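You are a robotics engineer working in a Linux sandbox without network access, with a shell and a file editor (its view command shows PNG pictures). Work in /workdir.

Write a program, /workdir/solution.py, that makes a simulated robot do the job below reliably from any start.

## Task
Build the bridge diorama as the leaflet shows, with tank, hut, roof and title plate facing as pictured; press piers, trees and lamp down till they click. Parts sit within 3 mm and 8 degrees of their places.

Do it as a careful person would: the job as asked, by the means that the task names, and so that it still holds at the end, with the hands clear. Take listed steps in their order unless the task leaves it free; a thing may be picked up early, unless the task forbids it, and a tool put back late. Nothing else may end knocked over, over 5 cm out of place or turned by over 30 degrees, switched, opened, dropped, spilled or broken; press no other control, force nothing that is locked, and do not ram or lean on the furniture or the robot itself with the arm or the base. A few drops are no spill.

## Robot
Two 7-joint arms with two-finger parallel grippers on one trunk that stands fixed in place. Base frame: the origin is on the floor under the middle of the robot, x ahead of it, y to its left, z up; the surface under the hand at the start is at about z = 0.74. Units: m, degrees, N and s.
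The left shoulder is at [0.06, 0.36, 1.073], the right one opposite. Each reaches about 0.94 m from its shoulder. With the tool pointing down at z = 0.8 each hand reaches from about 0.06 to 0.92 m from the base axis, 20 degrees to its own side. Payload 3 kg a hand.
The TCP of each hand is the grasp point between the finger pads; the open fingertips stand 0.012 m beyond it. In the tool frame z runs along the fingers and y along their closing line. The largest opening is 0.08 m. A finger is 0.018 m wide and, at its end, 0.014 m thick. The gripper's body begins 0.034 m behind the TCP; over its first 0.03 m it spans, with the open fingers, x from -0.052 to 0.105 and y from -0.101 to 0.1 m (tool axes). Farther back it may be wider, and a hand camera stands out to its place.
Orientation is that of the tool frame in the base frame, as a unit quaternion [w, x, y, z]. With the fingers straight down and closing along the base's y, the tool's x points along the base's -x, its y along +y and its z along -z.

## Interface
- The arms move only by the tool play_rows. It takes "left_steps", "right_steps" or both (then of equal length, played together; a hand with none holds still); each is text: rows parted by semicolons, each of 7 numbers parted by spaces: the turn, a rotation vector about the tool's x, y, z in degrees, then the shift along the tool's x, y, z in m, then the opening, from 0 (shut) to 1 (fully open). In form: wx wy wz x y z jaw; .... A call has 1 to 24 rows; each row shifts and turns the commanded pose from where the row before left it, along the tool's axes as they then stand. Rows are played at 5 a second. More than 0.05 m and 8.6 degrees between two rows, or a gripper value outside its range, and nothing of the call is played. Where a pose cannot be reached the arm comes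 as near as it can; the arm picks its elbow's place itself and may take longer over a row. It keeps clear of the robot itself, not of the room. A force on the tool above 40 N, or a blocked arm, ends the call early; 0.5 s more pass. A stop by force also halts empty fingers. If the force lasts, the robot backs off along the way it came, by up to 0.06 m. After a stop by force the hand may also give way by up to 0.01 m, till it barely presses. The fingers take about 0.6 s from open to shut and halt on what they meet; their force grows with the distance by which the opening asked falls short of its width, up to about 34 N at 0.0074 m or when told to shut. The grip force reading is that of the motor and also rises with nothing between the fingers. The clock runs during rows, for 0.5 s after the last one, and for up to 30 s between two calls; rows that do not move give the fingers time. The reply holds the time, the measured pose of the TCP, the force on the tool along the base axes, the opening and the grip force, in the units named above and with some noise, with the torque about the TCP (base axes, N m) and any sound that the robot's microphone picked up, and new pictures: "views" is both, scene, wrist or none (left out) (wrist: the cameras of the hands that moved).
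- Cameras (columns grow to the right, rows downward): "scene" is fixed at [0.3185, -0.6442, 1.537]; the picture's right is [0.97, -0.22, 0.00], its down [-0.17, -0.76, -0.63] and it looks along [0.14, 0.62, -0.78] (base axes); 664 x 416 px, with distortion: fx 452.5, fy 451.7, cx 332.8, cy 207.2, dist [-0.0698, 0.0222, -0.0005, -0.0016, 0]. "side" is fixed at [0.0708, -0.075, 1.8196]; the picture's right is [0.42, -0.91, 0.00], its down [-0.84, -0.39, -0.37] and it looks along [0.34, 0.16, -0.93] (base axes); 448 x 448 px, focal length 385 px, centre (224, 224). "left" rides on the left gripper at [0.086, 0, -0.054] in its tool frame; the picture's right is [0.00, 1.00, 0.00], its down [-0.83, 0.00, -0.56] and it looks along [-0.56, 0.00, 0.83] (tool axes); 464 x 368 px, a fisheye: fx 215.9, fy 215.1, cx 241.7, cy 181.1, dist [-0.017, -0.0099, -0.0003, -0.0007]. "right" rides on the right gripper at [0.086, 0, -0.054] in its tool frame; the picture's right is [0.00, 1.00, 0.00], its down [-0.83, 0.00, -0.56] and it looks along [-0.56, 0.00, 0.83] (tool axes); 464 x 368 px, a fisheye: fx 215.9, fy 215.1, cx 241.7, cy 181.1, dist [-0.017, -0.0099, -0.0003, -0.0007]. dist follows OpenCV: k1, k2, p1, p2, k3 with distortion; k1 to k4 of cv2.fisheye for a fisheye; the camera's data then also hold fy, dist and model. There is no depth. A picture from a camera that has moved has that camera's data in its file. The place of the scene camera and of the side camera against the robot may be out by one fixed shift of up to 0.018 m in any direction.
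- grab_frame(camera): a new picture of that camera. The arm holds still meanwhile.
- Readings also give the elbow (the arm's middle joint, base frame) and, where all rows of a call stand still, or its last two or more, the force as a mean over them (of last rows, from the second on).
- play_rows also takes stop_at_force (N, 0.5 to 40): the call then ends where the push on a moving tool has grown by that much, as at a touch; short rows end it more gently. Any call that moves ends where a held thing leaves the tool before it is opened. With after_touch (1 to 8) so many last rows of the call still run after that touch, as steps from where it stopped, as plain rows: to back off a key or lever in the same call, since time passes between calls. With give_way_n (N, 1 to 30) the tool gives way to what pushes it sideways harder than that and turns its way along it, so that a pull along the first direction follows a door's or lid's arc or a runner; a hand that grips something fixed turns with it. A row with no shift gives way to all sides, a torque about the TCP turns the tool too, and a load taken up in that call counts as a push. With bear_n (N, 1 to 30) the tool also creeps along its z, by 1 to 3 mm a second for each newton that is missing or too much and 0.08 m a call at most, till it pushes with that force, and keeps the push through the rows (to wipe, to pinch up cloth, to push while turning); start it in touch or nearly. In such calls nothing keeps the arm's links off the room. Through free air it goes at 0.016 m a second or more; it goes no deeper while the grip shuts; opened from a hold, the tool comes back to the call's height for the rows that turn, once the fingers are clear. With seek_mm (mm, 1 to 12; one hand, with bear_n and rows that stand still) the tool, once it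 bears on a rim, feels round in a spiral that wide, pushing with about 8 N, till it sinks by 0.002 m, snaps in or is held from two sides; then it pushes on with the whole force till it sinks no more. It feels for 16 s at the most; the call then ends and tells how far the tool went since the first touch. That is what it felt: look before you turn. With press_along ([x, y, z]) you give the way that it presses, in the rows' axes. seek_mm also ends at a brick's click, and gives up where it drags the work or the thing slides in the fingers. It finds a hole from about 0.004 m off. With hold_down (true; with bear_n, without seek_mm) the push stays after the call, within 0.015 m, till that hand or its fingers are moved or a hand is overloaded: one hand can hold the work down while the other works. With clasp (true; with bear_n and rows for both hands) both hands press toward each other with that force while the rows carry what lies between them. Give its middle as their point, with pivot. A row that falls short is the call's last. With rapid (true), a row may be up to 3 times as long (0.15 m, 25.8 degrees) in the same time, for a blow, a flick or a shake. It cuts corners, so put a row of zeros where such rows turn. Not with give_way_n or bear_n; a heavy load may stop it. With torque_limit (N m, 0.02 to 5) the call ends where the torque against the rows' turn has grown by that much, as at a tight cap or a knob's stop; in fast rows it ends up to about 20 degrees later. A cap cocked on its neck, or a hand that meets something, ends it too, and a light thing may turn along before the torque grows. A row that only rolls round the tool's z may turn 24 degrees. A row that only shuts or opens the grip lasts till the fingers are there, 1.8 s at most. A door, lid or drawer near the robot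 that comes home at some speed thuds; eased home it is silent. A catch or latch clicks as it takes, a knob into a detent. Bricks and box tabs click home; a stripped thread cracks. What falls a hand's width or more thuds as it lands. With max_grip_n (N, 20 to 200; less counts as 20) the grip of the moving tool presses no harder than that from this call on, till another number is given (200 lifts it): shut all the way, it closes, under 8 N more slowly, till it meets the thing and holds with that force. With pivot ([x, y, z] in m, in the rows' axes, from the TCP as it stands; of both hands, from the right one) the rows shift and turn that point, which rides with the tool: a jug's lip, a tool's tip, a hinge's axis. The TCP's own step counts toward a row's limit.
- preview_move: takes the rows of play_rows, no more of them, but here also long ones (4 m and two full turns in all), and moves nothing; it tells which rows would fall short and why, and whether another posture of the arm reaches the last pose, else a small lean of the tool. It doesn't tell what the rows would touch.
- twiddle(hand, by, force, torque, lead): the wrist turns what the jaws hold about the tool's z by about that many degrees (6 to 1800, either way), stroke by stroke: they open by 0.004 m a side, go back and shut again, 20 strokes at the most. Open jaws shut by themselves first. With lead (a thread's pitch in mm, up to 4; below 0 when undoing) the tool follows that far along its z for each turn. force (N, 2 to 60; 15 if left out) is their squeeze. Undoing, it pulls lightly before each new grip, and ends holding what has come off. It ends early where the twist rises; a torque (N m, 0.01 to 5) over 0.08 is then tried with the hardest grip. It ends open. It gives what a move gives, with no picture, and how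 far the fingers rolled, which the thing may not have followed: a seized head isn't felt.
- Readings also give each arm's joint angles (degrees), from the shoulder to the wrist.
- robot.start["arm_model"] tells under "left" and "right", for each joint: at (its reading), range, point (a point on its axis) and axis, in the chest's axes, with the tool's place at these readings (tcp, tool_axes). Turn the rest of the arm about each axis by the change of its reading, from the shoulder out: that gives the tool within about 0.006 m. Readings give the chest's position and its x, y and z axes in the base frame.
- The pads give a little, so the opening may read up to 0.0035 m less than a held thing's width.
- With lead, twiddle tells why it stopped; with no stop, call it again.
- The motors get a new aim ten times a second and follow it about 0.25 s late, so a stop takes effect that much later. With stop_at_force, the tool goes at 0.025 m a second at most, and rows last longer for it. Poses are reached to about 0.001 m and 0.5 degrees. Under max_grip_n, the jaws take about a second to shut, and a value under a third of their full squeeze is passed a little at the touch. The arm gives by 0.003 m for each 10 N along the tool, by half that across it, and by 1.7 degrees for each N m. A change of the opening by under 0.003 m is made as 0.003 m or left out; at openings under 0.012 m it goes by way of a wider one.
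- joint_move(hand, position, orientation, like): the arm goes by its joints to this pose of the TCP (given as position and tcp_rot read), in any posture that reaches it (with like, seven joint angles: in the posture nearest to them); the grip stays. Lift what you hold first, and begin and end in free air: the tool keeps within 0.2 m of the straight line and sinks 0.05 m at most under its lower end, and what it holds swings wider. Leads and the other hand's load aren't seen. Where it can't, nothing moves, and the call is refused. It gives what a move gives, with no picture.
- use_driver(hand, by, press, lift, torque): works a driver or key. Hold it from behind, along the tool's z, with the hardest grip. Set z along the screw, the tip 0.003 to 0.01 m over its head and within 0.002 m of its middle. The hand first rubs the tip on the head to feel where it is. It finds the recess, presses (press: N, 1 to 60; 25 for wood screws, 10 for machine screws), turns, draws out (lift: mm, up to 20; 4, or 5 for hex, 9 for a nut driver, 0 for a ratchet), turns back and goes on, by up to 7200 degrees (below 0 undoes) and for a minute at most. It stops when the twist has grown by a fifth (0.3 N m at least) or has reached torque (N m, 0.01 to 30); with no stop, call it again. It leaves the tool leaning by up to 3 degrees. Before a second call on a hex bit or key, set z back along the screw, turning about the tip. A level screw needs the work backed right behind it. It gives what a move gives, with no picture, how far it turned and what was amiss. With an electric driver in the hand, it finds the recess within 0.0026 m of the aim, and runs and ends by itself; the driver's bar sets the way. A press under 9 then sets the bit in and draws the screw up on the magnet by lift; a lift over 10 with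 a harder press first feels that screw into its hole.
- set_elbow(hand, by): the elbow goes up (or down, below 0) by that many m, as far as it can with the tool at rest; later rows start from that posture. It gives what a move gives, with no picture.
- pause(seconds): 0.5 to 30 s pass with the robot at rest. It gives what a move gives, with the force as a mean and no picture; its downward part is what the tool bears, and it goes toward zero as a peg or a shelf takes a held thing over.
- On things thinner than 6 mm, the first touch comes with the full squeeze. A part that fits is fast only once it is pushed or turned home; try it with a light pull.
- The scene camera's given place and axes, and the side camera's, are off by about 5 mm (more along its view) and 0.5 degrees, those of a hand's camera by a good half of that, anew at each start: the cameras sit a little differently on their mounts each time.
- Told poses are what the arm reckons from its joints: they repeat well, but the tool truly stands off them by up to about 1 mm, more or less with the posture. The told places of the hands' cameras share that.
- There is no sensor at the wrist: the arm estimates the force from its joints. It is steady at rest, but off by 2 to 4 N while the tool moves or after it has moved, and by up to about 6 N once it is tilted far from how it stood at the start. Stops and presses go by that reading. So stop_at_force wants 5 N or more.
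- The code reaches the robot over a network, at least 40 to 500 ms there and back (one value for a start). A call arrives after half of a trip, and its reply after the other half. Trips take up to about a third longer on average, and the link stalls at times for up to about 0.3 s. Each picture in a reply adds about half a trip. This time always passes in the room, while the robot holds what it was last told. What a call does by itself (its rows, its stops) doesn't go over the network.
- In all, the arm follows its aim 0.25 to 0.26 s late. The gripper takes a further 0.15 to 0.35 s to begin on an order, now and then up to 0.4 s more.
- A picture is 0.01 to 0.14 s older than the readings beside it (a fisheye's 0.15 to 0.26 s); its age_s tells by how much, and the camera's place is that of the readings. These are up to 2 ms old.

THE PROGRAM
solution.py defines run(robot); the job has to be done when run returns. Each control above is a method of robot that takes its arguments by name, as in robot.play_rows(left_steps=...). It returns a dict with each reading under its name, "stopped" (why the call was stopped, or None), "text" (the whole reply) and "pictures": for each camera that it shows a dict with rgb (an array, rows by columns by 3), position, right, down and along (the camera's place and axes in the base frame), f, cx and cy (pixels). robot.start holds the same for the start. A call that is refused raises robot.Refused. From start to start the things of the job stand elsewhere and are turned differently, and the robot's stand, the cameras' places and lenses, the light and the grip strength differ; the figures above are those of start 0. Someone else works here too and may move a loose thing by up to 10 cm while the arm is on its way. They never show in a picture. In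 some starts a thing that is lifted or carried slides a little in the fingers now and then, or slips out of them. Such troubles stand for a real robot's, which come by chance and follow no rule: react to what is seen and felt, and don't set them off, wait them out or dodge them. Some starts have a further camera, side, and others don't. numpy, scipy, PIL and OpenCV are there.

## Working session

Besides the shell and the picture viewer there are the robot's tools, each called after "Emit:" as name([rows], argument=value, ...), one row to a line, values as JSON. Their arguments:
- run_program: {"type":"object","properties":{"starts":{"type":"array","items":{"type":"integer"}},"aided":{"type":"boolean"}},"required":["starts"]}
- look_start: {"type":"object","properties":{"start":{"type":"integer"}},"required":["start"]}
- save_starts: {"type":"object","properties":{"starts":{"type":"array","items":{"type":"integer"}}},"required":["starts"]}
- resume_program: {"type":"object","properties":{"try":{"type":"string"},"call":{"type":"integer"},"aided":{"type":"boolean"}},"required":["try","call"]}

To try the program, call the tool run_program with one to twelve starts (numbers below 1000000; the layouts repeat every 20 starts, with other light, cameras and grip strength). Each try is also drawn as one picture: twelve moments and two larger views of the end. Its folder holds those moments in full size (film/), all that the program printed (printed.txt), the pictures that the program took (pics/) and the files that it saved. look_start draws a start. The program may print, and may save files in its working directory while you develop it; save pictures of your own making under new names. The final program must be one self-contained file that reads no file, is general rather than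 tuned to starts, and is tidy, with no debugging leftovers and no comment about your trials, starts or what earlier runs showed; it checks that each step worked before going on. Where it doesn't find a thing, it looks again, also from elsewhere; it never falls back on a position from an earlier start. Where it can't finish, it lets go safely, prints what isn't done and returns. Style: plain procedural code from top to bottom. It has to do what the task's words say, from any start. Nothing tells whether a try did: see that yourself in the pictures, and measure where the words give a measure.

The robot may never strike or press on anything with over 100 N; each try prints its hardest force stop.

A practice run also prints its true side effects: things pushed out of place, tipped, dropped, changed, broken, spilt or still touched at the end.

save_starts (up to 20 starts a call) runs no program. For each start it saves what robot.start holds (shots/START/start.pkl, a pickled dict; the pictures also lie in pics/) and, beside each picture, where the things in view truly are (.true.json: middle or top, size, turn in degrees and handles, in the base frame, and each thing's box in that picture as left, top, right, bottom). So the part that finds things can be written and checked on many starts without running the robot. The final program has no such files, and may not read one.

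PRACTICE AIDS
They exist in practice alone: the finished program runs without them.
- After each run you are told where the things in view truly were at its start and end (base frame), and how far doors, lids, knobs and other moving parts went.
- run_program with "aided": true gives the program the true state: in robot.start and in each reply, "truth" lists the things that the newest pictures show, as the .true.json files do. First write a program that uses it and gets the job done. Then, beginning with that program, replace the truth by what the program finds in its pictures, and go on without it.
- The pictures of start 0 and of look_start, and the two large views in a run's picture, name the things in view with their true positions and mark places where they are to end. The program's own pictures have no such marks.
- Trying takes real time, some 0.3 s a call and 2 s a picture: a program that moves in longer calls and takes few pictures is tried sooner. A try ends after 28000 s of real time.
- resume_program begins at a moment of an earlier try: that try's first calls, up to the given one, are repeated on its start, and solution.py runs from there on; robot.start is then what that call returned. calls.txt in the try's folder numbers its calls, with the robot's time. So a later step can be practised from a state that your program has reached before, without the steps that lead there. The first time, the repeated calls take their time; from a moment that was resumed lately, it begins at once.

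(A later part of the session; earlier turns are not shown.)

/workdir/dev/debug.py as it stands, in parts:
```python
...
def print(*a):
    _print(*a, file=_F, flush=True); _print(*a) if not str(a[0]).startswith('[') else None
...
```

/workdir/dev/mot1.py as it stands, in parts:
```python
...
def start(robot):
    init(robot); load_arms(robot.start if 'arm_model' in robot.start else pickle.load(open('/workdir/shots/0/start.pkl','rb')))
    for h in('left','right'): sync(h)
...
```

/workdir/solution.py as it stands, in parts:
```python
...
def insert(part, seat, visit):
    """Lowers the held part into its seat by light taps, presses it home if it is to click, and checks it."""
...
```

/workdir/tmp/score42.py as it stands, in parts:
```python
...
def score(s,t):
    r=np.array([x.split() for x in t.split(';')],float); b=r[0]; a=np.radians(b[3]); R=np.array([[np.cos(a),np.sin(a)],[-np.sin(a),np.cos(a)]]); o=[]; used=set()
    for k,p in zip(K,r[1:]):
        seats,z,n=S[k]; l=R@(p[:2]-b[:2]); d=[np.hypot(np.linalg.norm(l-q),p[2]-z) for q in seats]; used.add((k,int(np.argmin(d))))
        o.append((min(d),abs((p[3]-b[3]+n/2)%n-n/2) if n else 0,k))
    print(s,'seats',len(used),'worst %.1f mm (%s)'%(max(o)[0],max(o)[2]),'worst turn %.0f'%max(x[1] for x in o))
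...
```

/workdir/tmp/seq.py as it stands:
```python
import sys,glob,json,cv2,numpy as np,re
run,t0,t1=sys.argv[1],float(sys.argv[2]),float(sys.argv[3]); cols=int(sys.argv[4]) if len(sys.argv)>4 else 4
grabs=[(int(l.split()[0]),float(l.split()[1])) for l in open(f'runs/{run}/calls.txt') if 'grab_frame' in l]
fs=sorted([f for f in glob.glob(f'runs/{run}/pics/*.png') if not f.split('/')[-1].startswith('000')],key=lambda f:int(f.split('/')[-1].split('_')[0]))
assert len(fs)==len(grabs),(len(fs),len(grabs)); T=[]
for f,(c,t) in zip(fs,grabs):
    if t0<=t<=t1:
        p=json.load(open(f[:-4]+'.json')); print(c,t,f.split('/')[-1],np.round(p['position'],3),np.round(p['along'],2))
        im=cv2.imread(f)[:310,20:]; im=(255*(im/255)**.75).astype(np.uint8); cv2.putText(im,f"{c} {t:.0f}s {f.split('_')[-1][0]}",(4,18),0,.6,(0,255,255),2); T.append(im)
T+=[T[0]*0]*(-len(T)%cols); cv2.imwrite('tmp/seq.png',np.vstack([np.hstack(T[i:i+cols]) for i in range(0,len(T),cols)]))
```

Emit:
run_program(starts=[160,161,162,163,164,165,166,167,168,169])

```text
start 160: the program ran to its end; ended at 798 s after 501 calls; force stops 0; side effects: none; picture: runs/050_start160/film.png
truly, at the start (base frame, m): diorama base middle [0.466, 0.149, 0.765], turned -93.0 degrees; bridge truss middle [0.638, 0.405, 0.757], turned -76.0 degrees; bridge truss middle [0.524, 0.446, 0.757], turned -92.0 degrees; bridge deck middle [0.441, 0.447, 0.745], turned -94.0 degrees; guard hut middle [0.282, 0.052, 0.757], turned -152.0 degrees; hut roof middle [0.645, -0.266, 0.751], turned -112.0 degrees; title plate middle [0.355, -0.346, 0.749], turned -151.0 degrees; forest green model middle [0.354, -0.264, 0.757], turned 169.0 degrees; bridge pier middle [0.346, 0.399, 0.75], turned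 -168.0 degrees; model tree middle [0.596, -0.17, 0.753], turned 140.0 degrees; bridge pier middle [0.31, 0.524, 0.75], turned 150.0 degrees; model tree middle [0.406, -0.165, 0.753], turned -90.0 degrees; model street lamp middle [0.342, -0.098, 0.748], turned 74.0 degrees; blue retail carton middle [0.856, -0.253, 0.815], turned -92.0 degrees; blue retail carton middle [0.856, -0.25, 0.765], turned -88.0 degrees; diorama leaflet middle [0.762, 0.089, 0.873], turned -90.0 degrees
truly, at the end (base frame, m): diorama base middle [0.466, 0.149, 0.765], turned -93.0 degrees; bridge truss middle [0.501, 0.148, 0.791], turned 87.0 degrees; bridge truss middle [0.43, 0.151, 0.791], turned 88.0 degrees; bridge deck middle [0.466, 0.149, 0.78], turned -93.0 degrees; guard hut middle [0.518, 0.027, 0.799], turned -93.0 degrees; hut roof middle [0.518, 0.027, 0.82], turned -93.0 degrees; title plate middle [0.394, 0.153, 0.763], turned -93.0 degrees; forest green model middle [0.466, 0.142, 0.798], turned -92.0 degrees; bridge pier middle [0.468, 0.189, 0.767], turned -93.0 degrees; model tree middle [0.529, 0.269, 0.822], turned 15.0 degrees; bridge pier middle [0.464, 0.109, 0.767], turned -93.0 degrees; model tree middle [0.415, 0.26, 0.822], turned 147.0 degrees; model street lamp middle [0.415, 0.049, 0.816], turned 41.0 degrees
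truly, parts that move: green gift box lid flap turns from 90 (shut) to 0 (open) degrees: 0 at the start, 0 to 0 on the way, 0 at the end; green gift box lid turns from 90 (shut) to 0 (open) degrees: 0 at the start, 0 to 0 on the way, 0 at the end; green gift box left lid wing turns from 90 (shut) to 0 (open) degrees: 0 at the start, 0 to 0 on the way, 0 at the end; green gift box right lid wing turns from 90 (shut) to 0 (open) degrees: 0 at the start, 0 to 0 on the way, 0 at the end
The diorama is built.

start 161: the program ran to its end; ended at 1067 s after 514 calls; force stops 0; side effects: none; picture: runs/050_start161/film.png
truly, at the start (base frame, m): diorama base middle [0.578, 0.083, 0.765], turned 8.0 degrees; bridge truss middle [0.672, 0.353, 0.757], turned -71.0 degrees; bridge truss middle [0.793, 0.326, 0.757], turned -76.0 degrees; bridge deck middle [0.596, 0.31, 0.745], turned -93.0 degrees; guard hut middle [0.535, -0.438, 0.757], turned 139.0 degrees; hut roof middle [0.488, -0.189, 0.751], turned -168.0 degrees; title plate middle [0.518, -0.354, 0.749], turned 80.0 degrees; forest green model middle [0.856, -0.367, 0.757], turned -130.0 degrees; bridge pier middle [0.49, 0.4, 0.75], turned 165.0 degrees; model tree middle [0.571, -0.106, 0.753], turned -166.0 degrees; bridge pier middle [0.503, 0.253, 0.75], turned -84.0 degrees; model tree middle [0.738, -0.247, 0.753], turned 111.0 degrees; model street lamp middle [0.442, -0.362, 0.748], turned 139.0 degrees
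truly, at the end (base frame, m): diorama base middle [0.578, 0.083, 0.765], turned 8.0 degrees; bridge truss middle [0.573, 0.118, 0.791], turned 8.0 degrees; bridge truss middle [0.583, 0.048, 0.791], turned -172.0 degrees; bridge deck middle [0.579, 0.083, 0.78], turned 8.0 degrees; guard hut middle [0.689, 0.156, 0.799], turned 8.0 degrees; hut roof middle [0.689, 0.156, 0.82], turned -172.0 degrees; title plate middle [0.588, 0.012, 0.763], turned 8.0 degrees; forest green model middle [0.586, 0.085, 0.798], turned 8.0 degrees; bridge pier middle [0.618, 0.089, 0.767], turned 8.0 degrees; model tree middle [0.479, 0.013, 0.822], turned 8.0 degrees; bridge pier middle [0.538, 0.078, 0.767], turned 8.0 degrees; model tree middle [0.449, 0.124, 0.822], turned 8.0 degrees; model street lamp middle [0.685, 0.052, 0.816], turned 23.0 degrees
truly, parts that move: green gift box lid flap turns from 90 (shut) to 0 (open) degrees: 0 at the start, 0 to 0 on the way, 0 at the end; green gift box lid turns from 90 (shut) to 0 (open) degrees: 0 at the start, 0 to 0 on the way, 0 at the end; green gift box left lid wing turns from 90 (shut) to 0 (open) degrees: 0 at the start, 0 to 0 on the way, 0 at the end; green gift box right lid wing turns from 90 (shut) to 0 (open) degrees: 0 at the start, 0 to 0 on the way, 0 at the end
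The diorama is built.

start 162: the program ran to its end; ended at 842 s after 543 calls; force stops 0; side effects: none; picture: runs/050_start162/film.png
truly, at the start (base frame, m): diorama base middle [0.561, 0.15, 0.765], turned -90.0 degrees; bridge truss middle [0.648, 0.454, 0.757], turned -90.0 degrees; bridge truss middle [0.736, 0.439, 0.757], turned -96.0 degrees; bridge deck middle [0.525, 0.412, 0.745], turned 172.0 degrees; guard hut middle [0.715, -0.164, 0.757], turned 81.0 degrees; hut roof middle [0.73, -0.088, 0.751], turned -73.0 degrees; title plate middle [0.545, -0.186, 0.749], turned 106.0 degrees; forest green model middle [0.427, -0.341, 0.757], turned -67.0 degrees; bridge pier middle [0.705, 0.204, 0.75], turned -29.0 degrees; model tree middle [0.5, -0.076, 0.753], turned 71.0 degrees; bridge pier middle [0.414, 0.277, 0.75], turned 123.0 degrees; model tree middle [0.41, -0.092, 0.753], turned -14.0 degrees; model street lamp middle [0.763, -0.331, 0.748], turned -55.0 degrees; blue retail carton middle [0.956, -0.253, 0.815], turned -92.0 degrees; blue retail carton middle [0.956, -0.25, 0.765], turned -88.0 degrees; diorama leaflet middle [0.885, 0.193, 0.873], turned -83.0 degrees
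truly, at the end (base frame, m): diorama base middle [0.561, 0.15, 0.765], turned -90.0 degrees; bridge truss middle [0.597, 0.15, 0.791], turned -90.0 degrees; bridge truss middle [0.525, 0.15, 0.791], turned 90.0 degrees; bridge deck middle [0.561, 0.15, 0.78], turned 90.0 degrees; guard hut middle [0.618, 0.03, 0.799], turned -90.0 degrees; hut roof middle [0.618, 0.031, 0.82], turned -90.0 degrees; title plate middle [0.489, 0.15, 0.763], turned -90.0 degrees; forest green model middle [0.562, 0.142, 0.798], turned -90.0 degrees; bridge pier middle [0.561, 0.19, 0.767], turned -90.0 degrees; model tree middle [0.505, 0.258, 0.822], turned 0.0 degrees; bridge pier middle [0.561, 0.11, 0.767], turned -90.0 degrees; model tree middle [0.619, 0.272, 0.822], turned 120.0 degrees; model street lamp middle [0.515, 0.048, 0.816], turned 22.0 degrees
truly, parts that move: green gift box lid flap turns from 90 (shut) to 0 (open) degrees: 0 at the start, 0 to 0 on the way, 0 at the end; green gift box left lid wing turns from 90 (shut) to 0 (open) degrees: 0 at the start, 0 to 0 on the way, 0 at the end; green gift box lid turns from 90 (shut) to 0 (open) degrees: 0 at the start, 0 to 0 on the way, 0 at the end
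Setback: the fingers did not close on the deck.
The diorama is built.

start 163: the program ran to its end; ended at 891 s after 549 calls; force stops 0; side effects: none; picture: runs/050_start163/film.png
truly, at the start (base frame, m): diorama base middle [0.388, 0.058, 0.765], turned -87.0 degrees; bridge truss middle [0.487, 0.381, 0.757], turned -79.0 degrees; bridge truss middle [0.639, 0.276, 0.757], turned -52.0 degrees; bridge deck middle [0.404, 0.338, 0.745], turned 91.0 degrees; guard hut middle [0.321, -0.178, 0.757], turned 87.0 degrees; hut roof middle [0.613, -0.327, 0.751], turned 159.0 degrees; title plate middle [0.241, -0.034, 0.749], turned 64.0 degrees; forest green model middle [0.455, -0.502, 0.757], turned -142.0 degrees; bridge pier middle [0.298, 0.498, 0.75], turned 26.0 degrees; model tree middle [0.372, -0.249, 0.753], turned 9.0 degrees; bridge pier middle [0.276, 0.349, 0.75], turned -128.0 degrees; model tree middle [0.347, -0.378, 0.753], turned 38.0 degrees; model street lamp middle [0.241, -0.143, 0.748], turned 119.0 degrees; diorama leaflet middle [0.673, -0.04, 0.873], turned -92.0 degrees; yellow flock jar middle [0.786, 0.37, 0.776], turned -74.0 degrees; blue retail carton middle [0.806, -0.353, 0.815], turned -92.0 degrees
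truly, at the end (base frame, m): diorama base middle [0.388, 0.058, 0.765], turned -87.0 degrees; bridge truss middle [0.352, 0.057, 0.791], turned -87.0 degrees; bridge truss middle [0.424, 0.06, 0.791], turned 93.0 degrees; bridge deck middle [0.388, 0.059, 0.78], turned 93.0 degrees; guard hut middle [0.451, -0.058, 0.799], turned -87.0 degrees; hut roof middle [0.45, -0.058, 0.82], turned -87.0 degrees; title plate middle [0.316, 0.055, 0.763], turned -87.0 degrees; forest green model middle [0.389, 0.051, 0.798], turned -87.0 degrees; bridge pier middle [0.39, 0.018, 0.767], turned 93.0 degrees; model tree middle [0.327, 0.164, 0.822], turned -105.0 degrees; bridge pier middle [0.386, 0.098, 0.767], turned -87.0 degrees; model tree middle [0.44, 0.183, 0.822], turned -57.0 degrees; model street lamp middle [0.347, -0.046, 0.816], turned 104.0 degrees
truly, parts that move: green gift box lid flap turns from 90 (shut) to 0 (open) degrees: 0 at the start, 0 to 0 on the way, 0 at the end; green gift box lid turns from 90 (shut) to 0 (open) degrees: 0 at the start, 0 to 0 on the way, 0 at the end
The diorama is built.

start 164: the program ran to its end; ended at 1050 s after 584 calls; force stops 0; side effects: none; picture: runs/050_start164/film.png
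truly, at the start (base frame, m): diorama base middle [0.575, 0.097, 0.765], turned 91.0 degrees; bridge truss middle [0.572, 0.384, 0.757], turned -89.0 degrees; bridge truss middle [0.795, 0.322, 0.757], turned -93.0 degrees; bridge deck middle [0.475, 0.48, 0.745], turned 47.0 degrees; guard hut middle [0.794, -0.274, 0.757], turned -56.0 degrees; hut roof middle [0.72, -0.297, 0.751], turned 0.0 degrees; title plate middle [0.454, -0.118, 0.749], turned -41.0 degrees; forest green model middle [0.638, -0.316, 0.757], turned 71.0 degrees; bridge pier middle [0.401, 0.258, 0.75], turned -3.0 degrees; model tree middle [0.475, -0.458, 0.753], turned 131.0 degrees; bridge pier middle [0.427, 0.084, 0.75], turned 169.0 degrees; model tree middle [0.593, -0.135, 0.753], turned 40.0 degrees; model street lamp middle [0.499, -0.225, 0.748], turned 145.0 degrees; diorama leaflet middle [0.803, 0.018, 0.873], turned -88.0 degrees
truly, at the end (base frame, m): diorama base middle [0.575, 0.097, 0.765], turned 91.0 degrees; bridge truss middle [0.539, 0.096, 0.791], turned 91.0 degrees; bridge truss middle [0.611, 0.098, 0.791], turned -89.0 degrees; bridge deck middle [0.575, 0.097, 0.78], turned -89.0 degrees; guard hut middle [0.516, 0.216, 0.799], turned 91.0 degrees; hut roof middle [0.516, 0.216, 0.82], turned 91.0 degrees; title plate middle [0.647, 0.098, 0.763], turned 91.0 degrees; forest green model middle [0.576, 0.105, 0.798], turned 91.0 degrees; bridge pier middle [0.574, 0.137, 0.767], turned -89.0 degrees; model tree middle [0.52, -0.026, 0.822], turned -29.0 degrees; bridge pier middle [0.576, 0.057, 0.767], turned -89.0 degrees; model tree middle [0.633, -0.01, 0.822], turned -47.0 degrees; model street lamp middle [0.619, 0.2, 0.816], turned 173.0 degrees
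truly, parts that move: green gift box lid flap turns from 90 (shut) to 0 (open) degrees: 0 at the start, 0 to 0 on the way, 0 at the end; green gift box lid turns from 90 (shut) to 0 (open) degrees: 0 at the start, 0 to 0 on the way, 0 at the end; green gift box left lid wing turns from 90 (shut) to 0 (open) degrees: 0 at the start, 0 to 0 on the way, 0 at the end
Setback: the pier has slipped out of the fingers.
Setback: the pier has slipped out of the fingers.
The diorama is built.

start 165: the program ran to its end; ended at 1198 s after 712 calls; force stops 1, the hardest at 40 N; side effects: none; picture: runs/050_start165/film.png
truly, at the start (base frame, m): diorama base middle [0.609, 0.101, 0.765], turned -90.0 degrees; bridge truss middle [0.68, 0.36, 0.757], turned -110.0 degrees; bridge truss middle [0.732, 0.421, 0.757], turned -89.0 degrees; bridge deck middle [0.551, 0.422, 0.745], turned -102.0 degrees; guard hut middle [0.914, -0.135, 0.757], turned 94.0 degrees; hut roof middle [0.664, -0.117, 0.751], turned 110.0 degrees; title plate middle [0.457, -0.072, 0.749], turned 120.0 degrees; forest green model middle [0.501, -0.226, 0.757], turned -167.0 degrees; bridge pier middle [0.541, 0.303, 0.75], turned -92.0 degrees; model tree middle [0.49, -0.362, 0.753], turned 48.0 degrees; bridge pier middle [0.447, 0.443, 0.75], turned 129.0 degrees; model tree middle [0.675, -0.208, 0.753], turned -31.0 degrees; model street lamp middle [0.789, -0.189, 0.748], turned 127.0 degrees; diorama leaflet middle [0.912, 0.144, 0.873], turned -106.0 degrees
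truly, at the end (base frame, m): diorama base middle [0.608, 0.101, 0.765], turned -90.0 degrees; bridge truss middle [0.645, 0.101, 0.791], turned -90.0 degrees; bridge truss middle [0.572, 0.1, 0.791], turned -90.0 degrees; bridge deck middle [0.609, 0.101, 0.78], turned -90.0 degrees; guard hut middle [0.665, -0.019, 0.799], turned -90.0 degrees; hut roof middle [0.665, -0.019, 0.82], turned 90.0 degrees; title plate middle [0.536, 0.101, 0.763], turned -90.0 degrees; forest green model middle [0.609, 0.094, 0.798], turned -90.0 degrees; bridge pier middle [0.608, 0.141, 0.767], turned -90.0 degrees; model tree middle [0.666, 0.223, 0.822], turned 19.0 degrees; bridge pier middle [0.608, 0.061, 0.767], turned -90.0 degrees; model tree middle [0.552, 0.209, 0.822], turned 30.0 degrees; model street lamp middle [0.562, -0.001, 0.816], turned -17.0 degrees
truly, parts that move: green gift box lid flap turns from 90 (shut) to 0 (open) degrees: 0 at the start, 0 to 0 on the way, 0 at the end; green gift box lid turns from 90 (shut) to 0 (open) degrees: 0 at the start, 0 to 0 on the way, 0 at the end; green gift box left lid wing turns from 90 (shut) to 0 (open) degrees: 0 at the start, 0 to 0 on the way, 0 at the end; green gift box right lid wing turns from 90 (shut) to 0 (open) degrees: 0 at the start, 0 to 0 on the way, 0 at the end
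Setback: the plate has slipped out of the fingers.
Setback: no hand can bring the hut to its place.
Setback: the roof has slipped out of the fingers.
The diorama is built.

start 166: the program ran to its end; ended at 1016 s after 639 calls; force stops 1, the hardest at 79 N; side effects: none; picture: runs/050_start166/film.png
truly, at the start (base frame, m): diorama base middle [0.377, 0.144, 0.765], turned 91.0 degrees; bridge truss middle [0.492, 0.504, 0.757], turned -80.0 degrees; bridge truss middle [0.541, 0.376, 0.757], turned -87.0 degrees; bridge deck middle [0.621, 0.478, 0.745], turned -92.0 degrees; guard hut middle [0.504, -0.321, 0.757], turned -13.0 degrees; hut roof middle [0.439, -0.125, 0.751], turned -80.0 degrees; title plate middle [0.374, -0.102, 0.749], turned -77.0 degrees; forest green model middle [0.578, -0.223, 0.757], turned -37.0 degrees; bridge pier middle [0.407, 0.402, 0.75], turned 5.0 degrees; model tree middle [0.573, -0.097, 0.753], turned -89.0 degrees; bridge pier middle [0.282, 0.52, 0.75], turned 128.0 degrees; model tree middle [0.349, -0.297, 0.753], turned 92.0 degrees; model street lamp middle [0.354, -0.195, 0.748], turned 156.0 degrees; blue retail carton middle [0.806, -0.253, 0.815], turned -92.0 degrees; blue retail carton middle [0.806, -0.25, 0.765], turned -88.0 degrees; diorama leaflet middle [0.724, 0.107, 0.873], turned -89.0 degrees
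truly, at the end (base frame, m): diorama base middle [0.375, 0.144, 0.765], turned 91.0 degrees; bridge truss middle [0.411, 0.144, 0.791], turned -89.0 degrees; bridge truss middle [0.34, 0.143, 0.791], turned -89.0 degrees; bridge deck middle [0.375, 0.144, 0.78], turned 91.0 degrees; guard hut middle [0.317, 0.264, 0.799], turned 91.0 degrees; hut roof middle [0.317, 0.264, 0.82], turned -89.0 degrees; title plate middle [0.447, 0.145, 0.763], turned 91.0 degrees; forest green model middle [0.376, 0.151, 0.798], turned 91.0 degrees; bridge pier middle [0.376, 0.104, 0.767], turned -89.0 degrees; model tree middle [0.433, 0.037, 0.822], turned -11.0 degrees; bridge pier middle [0.375, 0.184, 0.767], turned -89.0 degrees; model tree middle [0.319, 0.021, 0.822], turned 1.0 degrees; model street lamp middle [0.42, 0.246, 0.816], turned 81.0 degrees
truly, parts that move: green gift box lid flap turns from 90 (shut) to 0 (open) degrees: 0 at the start, 0 to 0 on the way, 0 at the end; green gift box lid turns from 90 (shut) to 0 (open) degrees: 0 at the start, 0 to 0 on the way, 0 at the end; green gift box right lid wing turns from 90 (shut) to 0 (open) degrees: 0 at the start, 0 to 0 on the way, 0 at the end; green gift box left lid wing turns from 90 (shut) to 0 (open) degrees: 0 at the start, 0 to 0 on the way, 0 at the end
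Setback: the pier does not sit right.
Setback: the fingers did not close on the plate.
The diorama is built.

start 167: the program ran to its end; ended at 851 s after 500 calls; force stops 0; side effects: none; picture: runs/050_start167/film.png
truly, at the start (base frame, m): diorama base middle [0.466, 0.115, 0.765], turned -90.0 degrees; bridge truss middle [0.487, 0.458, 0.757], turned -99.0 degrees; bridge truss middle [0.573, 0.393, 0.757], turned -82.0 degrees; bridge deck middle [0.347, 0.503, 0.745], turned -23.0 degrees; guard hut middle [0.365, -0.134, 0.757], turned 16.0 degrees; hut roof middle [0.379, -0.249, 0.751], turned 103.0 degrees; title plate middle [0.37, -0.19, 0.749], turned 5.0 degrees; forest green model middle [0.537, -0.359, 0.757], turned -148.0 degrees; bridge pier middle [0.373, 0.377, 0.75], turned 179.0 degrees; model tree middle [0.612, -0.064, 0.753], turned -73.0 degrees; bridge pier middle [0.309, 0.121, 0.75], turned 111.0 degrees; model tree middle [0.583, -0.222, 0.753], turned 68.0 degrees; model street lamp middle [0.365, -0.324, 0.748], turned -26.0 degrees; diorama leaflet middle [0.774, 0.068, 0.873], turned -91.0 degrees
truly, at the end (base frame, m): diorama base middle [0.466, 0.116, 0.765], turned -90.0 degrees; bridge truss middle [0.43, 0.116, 0.791], turned 90.0 degrees; bridge truss middle [0.502, 0.115, 0.791], turned -90.0 degrees; bridge deck middle [0.466, 0.116, 0.78], turned -90.0 degrees; guard hut middle [0.523, -0.005, 0.799], turned -90.0 degrees; hut roof middle [0.523, -0.005, 0.82], turned 90.0 degrees; title plate middle [0.394, 0.115, 0.763], turned -90.0 degrees; forest green model middle [0.467, 0.109, 0.798], turned -90.0 degrees; bridge pier middle [0.466, 0.076, 0.767], turned -90.0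 degrees; model tree middle [0.41, 0.224, 0.822], turned -4.0 degrees; bridge pier middle [0.466, 0.156, 0.767], turned -90.0 degrees; model tree middle [0.524, 0.238, 0.822], turned 60.0 degrees; model street lamp middle [0.42, 0.014, 0.816], turned -90.0 degrees
truly, parts that move: green gift box lid flap turns from 90 (shut) to 0 (open) degrees: 0 at the start, 0 to 0 on the way, 0 at the end; green gift box lid turns from 90 (shut) to 0 (open) degrees: 0 at the start, 0 to 0 on the way, 0 at the end; green gift box left lid wing turns from 90 (shut) to 0 (open) degrees: 0 at the start, 0 to 0 on the way, 0 at the end
The diorama is built.

start 168: the program ran to its end; ended at 809 s after 474 calls; force stops 0; side effects: none; picture: runs/050_start168/film.png
truly, at the start (base frame, m): diorama base middle [0.529, 0.013, 0.765], turned -107.0 degrees; bridge truss middle [0.6, 0.402, 0.757], turned -82.0 degrees; bridge truss middle [0.721, 0.369, 0.757], turned -62.0 degrees; bridge deck middle [0.491, 0.441, 0.745], turned 87.0 degrees; guard hut middle [0.358, -0.071, 0.757], turned 161.0 degrees; hut roof middle [0.373, -0.215, 0.751], turned 101.0 degrees; title plate middle [0.556, -0.279, 0.749], turned 120.0 degrees; forest green model middle [0.493, -0.461, 0.757], turned 127.0 degrees; bridge pier middle [0.361, 0.29, 0.75], turned -167.0 degrees; model tree middle [0.67, -0.383, 0.753], turned 67.0 degrees; bridge pier middle [0.379, 0.403, 0.75], turned -54.0 degrees; model tree middle [0.464, -0.287, 0.753], turned -121.0 degrees; model street lamp middle [0.636, -0.2, 0.748], turned -8.0 degrees; diorama leaflet middle [0.805, 0.037, 0.873], turned -85.0 degrees; yellow flock jar middle [0.886, 0.37, 0.776], turned -74.0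 degrees
truly, at the end (base frame, m): diorama base middle [0.529, 0.013, 0.765], turned -107.0 degrees; bridge truss middle [0.495, 0.023, 0.791], turned -107.0 degrees; bridge truss middle [0.563, 0.002, 0.791], turned 73.0 degrees; bridge deck middle [0.53, 0.013, 0.78], turned 73.0 degrees; guard hut middle [0.548, -0.119, 0.799], turned -107.0 degrees; hut roof middle [0.548, -0.119, 0.82], turned 73.0 degrees; title plate middle [0.46, 0.034, 0.763], turned -107.0 degrees; forest green model middle [0.528, 0.006, 0.798], turned -107.0 degrees; bridge pier middle [0.541, 0.051, 0.767], turned 73.0 degrees; model tree middle [0.621, 0.112, 0.822], turned 115.0 degrees; bridge pier middle [0.518, -0.025, 0.767], turned 72.0 degrees; model tree middle [0.508, 0.133, 0.822], turned 162.0 degrees; model street lamp middle [0.455, -0.071, 0.816], turned 105.0 degrees
truly, parts that move: green gift box lid flap turns from 90 (shut) to 0 (open) degrees: 0 at the start, 0 to 0 on the way, 0 at the end; green gift box lid turns from 90 (shut) to 0 (open) degrees: 0 at the start, 0 to 0 on the way, 0 at the end; green gift box left lid wing turns from 90 (shut) to 0 (open) degrees: 0 at the start, 0 to 0 on the way, 0 at the end; green gift box right lid wing turns from 90 (shut) to 0 (open) degrees: 0 at the start, 0 to 0 on the way, 0 at the end
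The diorama is built.

start 169: the program ran to its end; ended at 817 s after 526 calls; force stops 0; side effects: none; picture: runs/050_start169/film.png
truly, at the start (base frame, m): diorama base middle [0.588, 0.044, 0.765], turned 89.0 degrees; bridge truss middle [0.558, 0.311, 0.757], turned -96.0 degrees; bridge truss middle [0.654, 0.414, 0.757], turned -120.0 degrees; bridge deck middle [0.451, 0.477, 0.745], turned -157.0 degrees; guard hut middle [0.618, -0.201, 0.757], turned 114.0 degrees; hut roof middle [0.417, 0.008, 0.751], turned -171.0 degrees; title plate middle [0.506, -0.216, 0.749], turned 176.0 degrees; forest green model middle [0.642, -0.35, 0.757], turned 170.0 degrees; bridge pier middle [0.443, 0.315, 0.75], turned 69.0 degrees; model tree middle [0.511, -0.432, 0.753], turned -130.0 degrees; bridge pier middle [0.408, 0.222, 0.75], turned 176.0 degrees; model tree middle [0.681, -0.275, 0.753], turned -15.0 degrees; model street lamp middle [0.678, -0.187, 0.748], turned 81.0 degrees; diorama leaflet middle [0.858, 0.017, 0.873], turned -96.0 degrees
truly, at the end (base frame, m): diorama base middle [0.588, 0.044, 0.765], turned 89.0 degrees; bridge truss middle [0.553, 0.046, 0.791], turned -91.0 degrees; bridge truss middle [0.624, 0.044, 0.791], turned -91.0 degrees; bridge deck middle [0.588, 0.045, 0.78], turned 89.0 degrees; guard hut middle [0.534, 0.165, 0.799], turned 89.0 degrees; hut roof middle [0.534, 0.165, 0.82], turned -91.0 degrees; title plate middle [0.661, 0.043, 0.763], turned 89.0 degrees; forest green model middle [0.589, 0.051, 0.798], turned 89.0 degrees; bridge pier middle [0.589, 0.084, 0.767], turned 89.0 degrees; model tree middle [0.528, -0.077, 0.822], turned 28.0 degrees; bridge pier middle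 [0.588, 0.004, 0.767], turned 89.0 degrees; model tree middle [0.642, -0.065, 0.822], turned 29.0 degrees; model street lamp middle [0.637, 0.145, 0.816], turned -28.0 degrees
truly, parts that move: green gift box lid flap turns from 90 (shut) to 0 (open) degrees: 0 at the start, 0 to 0 on the way, 0 at the end; green gift box lid turns from 90 (shut) to 0 (open) degrees: 0 at the start, 0 to 0 on the way, 0 at the end; green gift box left lid wing turns from 90 (shut) to 0 (open) degrees: 0 at the start, 0 to 0 on the way, 0 at the end
The diorama is built.
```

```bash
cd /workdir; cmp solution.py tmp/final_v4.py && echo same; cat > tmp/score50.py <<'E'
import sys; sys.path.insert(0,'/workdir/tmp')
from score42 import score
D={
160:"466 149 765 -93;501 148 791 87;430 151 791 88;466 149 780 -93;518 27 799 -93;518 27 820 -93;394 153 763 -93;466 142 798 -92;468 189 767 -93;529 269 822 15;464 109 767 -93;415 260 822 147;415 49 816 41",
161:"578 83 765 8;573 118 791 8;583 48 791 -172;579 83 780 8;689 156 799 8;689 156 820 -172;588 12 763 8;586 85 798 8;618 89 767 8;479 13 822 8;538 78 767 8;449 124 822 8;685 52 816 23",
162:"561 150 765 -90;597 150 791 -90;525 150 791 90;561 150 780 90;618 30 799 -90;618 31 820 -90;489 150 763 -90;562 142 798 -90;561 190 767 -90;505 258 822 0;561 110 767 -90;619 272 822 120;515 48 816 22",
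163:"388 58 765 -87;352 57 791 -87;424 60 791 93;388 59 780 93;451 -58 799 -87;450 -58 820 -87;316 55 763 -87;389 51 798 -87;390 18 767 93;327 164 822 -105;386 98 767 -87;440 183 822 -57;347 -46 816 104",
164:"575 97 765 91;539 96 791 91;611 98 791 -89;575 97 780 -89;516 216 799 91;516 216 820 91;647 98 763 91;576 105 798 91;574 137 767 -89;520 -26 822 -29;576 57 767 -89;633 -10 822 -47;619 200 816 173",
165:"608 101 765 -90;645 101 791 -90;572 100 791 -90;609 101 780 -90;665 -19 799 -90;665 -19 820 90;536 101 763 -90;609 94 798 -90;608 141 767 -90;666 223 822 19;608 61 767 -90;552 209 822 30;562 -1 816 -17",
166:"375 144 765 91;411 144 791 -89;340 143 791 -89;375 144 780 91;317 264 799 91;317 264 820 -89;447 145 763 91;376 151 798 91;376 104 767 -89;433 37 822 -11;375 184 767 -89;319 21 822 1;420 246 816 81",
167:"466 116 765 -90;430 116 791 90;502 115 791 -90;466 116 780 -90;523 -5 799 -90;523 -5 820 90;394 115 763 -90;467 109 798 -90;466 76 767 -90;410 224 822 -4;466 156 767 -90;524 238 822 60;420 14 816 -90",
168:"529 13 765 -107;495 23 791 -107;563 2 791 73;530 13 780 73;548 -119 799 -107;548 -119 820 73;460 34 763 -107;528 6 798 -107;541 51 767 73;621 112 822 115;518 -25 767 72;508 133 822 162;455 -71 816 105",
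169:"588 44 765 89;553 46 791 -91;624 44 791 -91;588 45 780 89;534 165 799 89;534 165 820 -91;661 43 763 89;589 51 798 89;589 84 767 89;528 -77 822 28;588 4 767 89;642 -65 822 29;637 145 816 -28"}
for s,t in D.items(): score(s,t)
E
python3 tmp/score50.py; for s in 165 166; do echo $s; grep -v "s \(play_rows\|joint_move\|grab_frame\)$" runs/050_start$s/calls.txt | head; done; sed -n 60,175p runs/050_start166/calls.txt | awk '{printf "%s:%s%s ",$1,$2,substr($4,1,1)}'
```

```text
same
160 seats 12 worst 1.8 mm (tree) worst turn 1
161 seats 12 worst 1.5 mm (tank) worst turn 0
162 seats 12 worst 1.4 mm (tank) worst turn 0
163 seats 12 worst 1.5 mm (roof) worst turn 0
164 seats 12 worst 1.5 mm (tank) worst turn 0
165 seats 12 worst 1.0 mm (truss) worst turn 0
166 seats 12 worst 1.5 mm (roof) worst turn 0
167 seats 12 worst 1.0 mm (truss) worst turn 0
168 seats 12 worst 1.1 mm (tree) worst turn 1
169 seats 12 worst 1.7 mm (truss) worst turn 0
165
166
60:85.2p 61:85.3g 62:87.1j 63:87.9p 64:88.0g 65:89.7j 66:90.5p 67:90.6g 68:92.6j 69:93.4p 70:93.5g 71:125.9j 72:128.2j 73:130.5j 74:131.9p 75:132.7p 76:132.8g 77:135.0p 78:137.0p 79:138.2p 80:139.8p 81:142.2j 82:144.7j 83:145.5p 84:145.6g 85:146.8p 86:148.5p 87:149.9p 88:150.9p 89:152.5p 90:157.1j 91:159.7j 92:162.4j 93:163.7p 94:164.5p 95:164.6g 96:167.1p 97:169.1p 98:170.3p 99:172.0p 100:173.9j 101:176.3j 102:178.8j 103:179.6p 104:179.7g 105:181.0p 106:182.6p 107:184.1p 108:185.5p 109:186.9p 110:189.3j 111:192.0j 112:193.3p 113:194.1p 114:194.2g 115:196.3p 116:198.4p 117:199.6p 118:201.2p 119:203.7j 120:206.0j 121:206.8p 122:207.0g 123:211.2p 124:212.0p 125:212.1g 126:213.6p 127:215.8p 128:216.8p 129:217.6p 130:217.7g 131:219.1p 132:221.5p 133:222.7p 134:223.9p 135:225.1p 136:226.3p 137:227.6p 138:228.8p 139:230.0p 140:231.2p 141:232.4p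 142:233.4p 143:235.0p 144:236.6p 145:237.8p 146:239.1p 147:241.2p 148:242.5p 149:243.7p 150:244.9p 151:246.1p 152:247.3p 153:248.5p 154:249.3p 155:249.4g 156:251.8j 157:252.6p 158:252.7g 159:255.0j 160:257.1j 161:257.9p 162:258.0g 163:260.8j 164:261.6p 165:261.7g 166:263.9j 167:264.8p 168:264.9g 169:267.6j 170:268.4p 171:268.5g 172:271.0j 173:273.3j 174:275.6j 175:276.4p 
```

View /workdir/runs/050_start166/film.png

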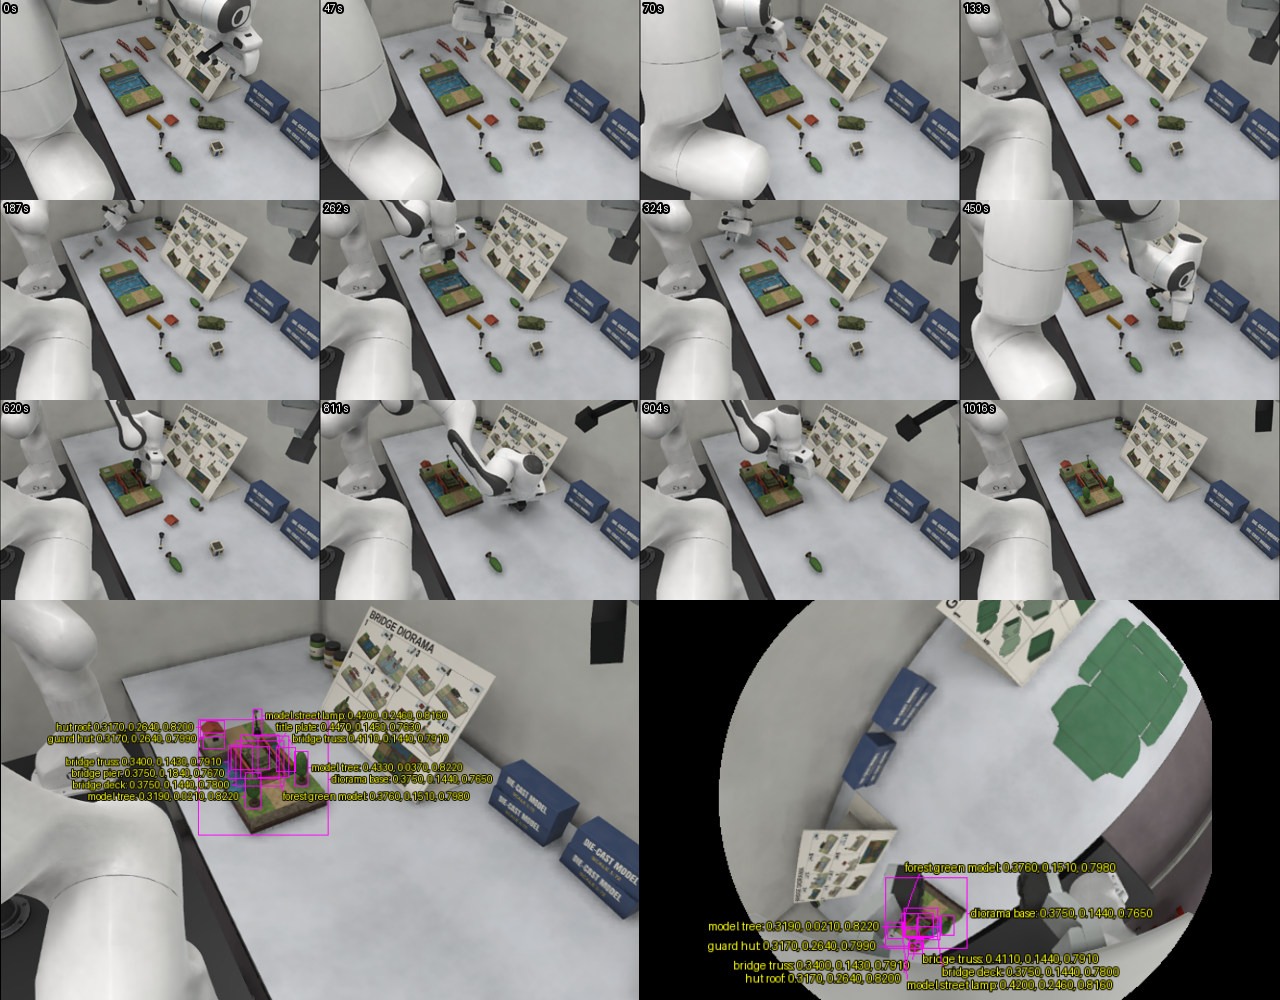

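```bash
cd /workdir; export OMP_NUM_THREADS=1 OPENBLAS_NUM_THREADS=1; python3 tmp/seq.py 050_start166 205 300 4 | cut -c1-90; cp tmp/seq.png tmp/seqa.png; sed -n 340,420p runs/050_start166/calls.txt | awk '{printf "%s:%s%s ",$1,$2,substr($4,1,1)}'; echo; python3 tmp/seq.py 050_start166 560 660 4 | cut -c1-90
```

```text
122 207.0 145_left.png [0.292 0.104 0.9  ] [ 0.56  0.01 -0.83]
125 212.1 149_left.png [0.292 0.103 0.842] [ 0.57  0.01 -0.82]
130 217.7 154_left.png [0.29  0.103 0.843] [ 0.57  0.01 -0.82]
155 249.4 182_left.png [0.29  0.104 0.889] [ 0.57  0.01 -0.82]
158 252.7 185_left.png [0.334 0.027 0.922] [ 0.21  0.36 -0.91]
162 258.0 189_left.png [0.36  0.19  0.922] [ 0.07 -0.4  -0.91]
165 261.7 193_left.png [0.354 0.22  0.958] [ 0.07 -0.41 -0.91]
168 264.9 196_left.png [0.265 0.143 0.958] [ 0.39 -0.14 -0.91]
171 268.5 199_left.png [0.321 0.001 0.958] [ 0.2   0.36 -0.91]
176 276.5 205_left.png [0.487 0.146 0.958] [-0.38 -0.14 -0.91]
181 293.5 211_left.png [0.297 0.102 0.907] [ 0.51  0.01 -0.86]
340:522.4g 341:524.4p 342:526.4p 343:527.4p 344:529.0p 345:531.2j 346:532.0p 347:532.2g 348:535.7p 349:536.5p 350:536.6g 351:538.1p 352:540.6p 353:541.8p 354:543.2p 355:544.0p 356:544.2g 357:547.8j 358:549.4p 359:550.2p 360:550.4g 361:552.0p 362:554.1p 363:555.5p 364:556.9p 365:558.5p 366:560.0j 367:560.8p 368:561.0g 369:563.0j 370:564.9j 371:565.7p 372:565.8g 373:568.5j 374:569.3p 375:569.4g 376:571.4j 377:573.2j 378:574.0p 379:574.1g 380:583.5j 381:585.8j 382:588.1j 383:590.4j 384:591.2p 385:592.0p 386:592.1g 387:593.4p 388:595.4p 389:596.9p 390:598.5p 391:601.4j 392:603.7j 393:606.0j 394:608.3j 395:609.1p 396:609.2g 397:612.7p 398:613.5p 399:613.6g 400:619.7p 401:622.2p 402:623.4p 403:625.1p 404:625.9p 405:626.0g 406:632.9j 407:633.7p 408:633.8g 409:636.0j 410:637.9j 411:638.7p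 412:638.8g 413:647.4j 414:649.4j 415:650.4p 416:651.2p 417:651.3g 418:654.8j 419:656.9j 420:657.7p 
368 561.0 410_left.png [ 0.264 -0.143  0.958] [ 0.58  0.21 -0.78]
372 565.8 414_left.png [0.294 0.035 0.928] [ 0.29 -0.51 -0.81]
375 569.4 417_left.png [ 0.464 -0.024  0.958] [-0.31 -0.26 -0.91]
379 574.1 421_left.png [ 0.467 -0.175  0.958] [-0.31  0.26 -0.91]
386 592.1 429_left.png [ 0.203 -0.133  0.859] [ 0.73  0.19 -0.66]
396 609.2 439_left.png [0.544 0.146 0.874] [-0.76 -0.01 -0.65]
399 613.6 442_left.png [0.544 0.148 0.818] [-0.76 -0.01 -0.65]
405 626.0 449_left.png [0.562 0.149 0.871] [-0.76 -0.02 -0.65]
408 633.8 452_left.png [0.465 0.263 0.898] [-0.13 -0.76 -0.64]
412 638.8 456_left.png [0.378 0.201 0.92 ] [ 0.47 -0.4  -0.79]
417 651.3 461_right.png [ 0.422 -0.3    0.889] [ 0.55 -0.13 -0.83]
421 657.8 466_right.png [ 0.447 -0.426  0.86 ] [ 0.35  0.6  -0.72]
```

View /workdir/tmp/seqa.png

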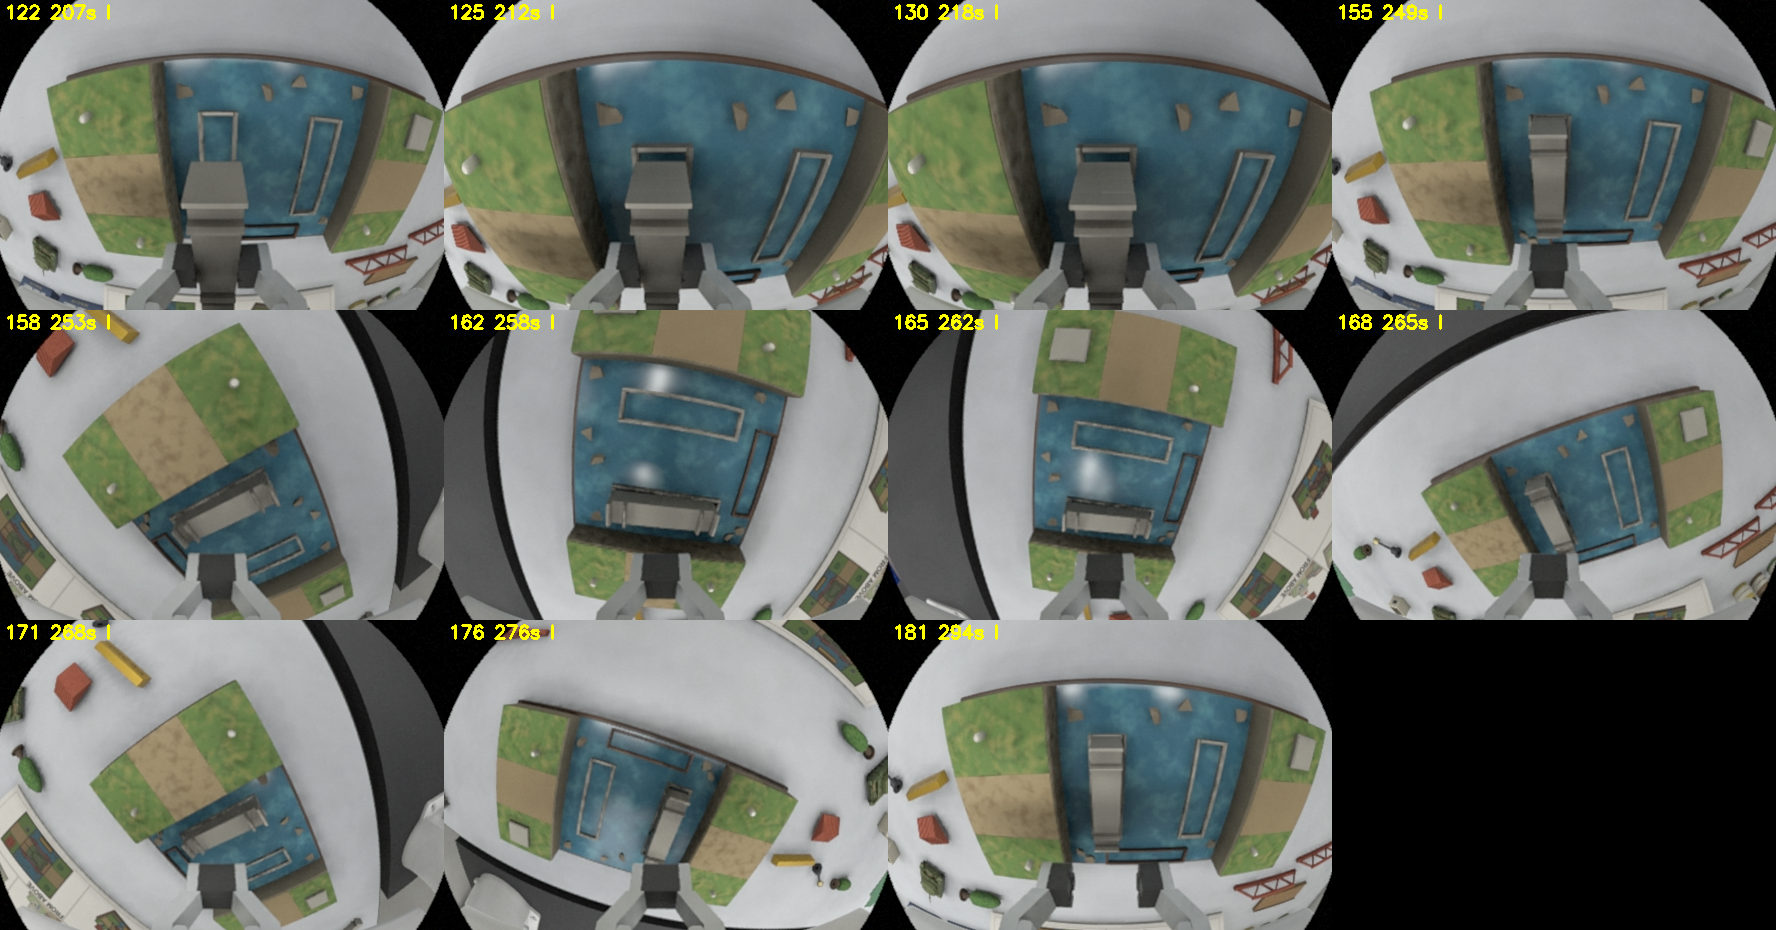

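View /workdir/tmp/seq.png

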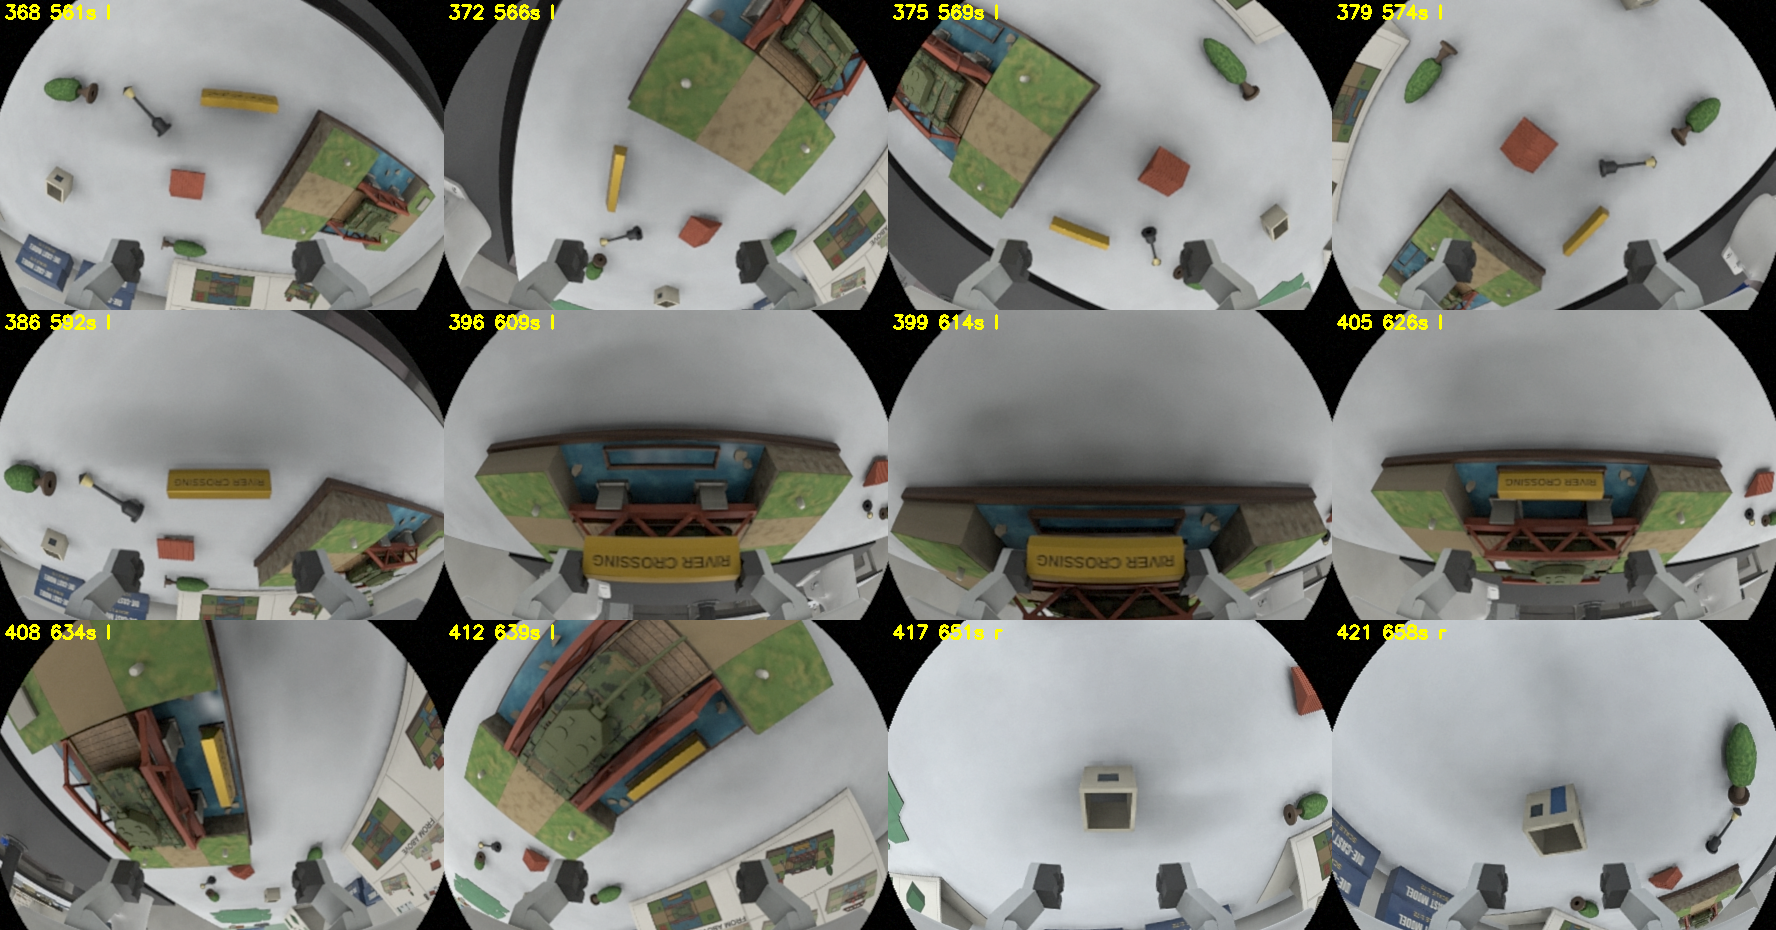

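```bash
cd /workdir; cat > solution.py <<'E'
def run(robot):
    print(robot.start["stopped"], robot.start["left_contact_force"], robot.start["left_position"], robot.start["left_finger_gap"])
E
```

```text
(no output)
```

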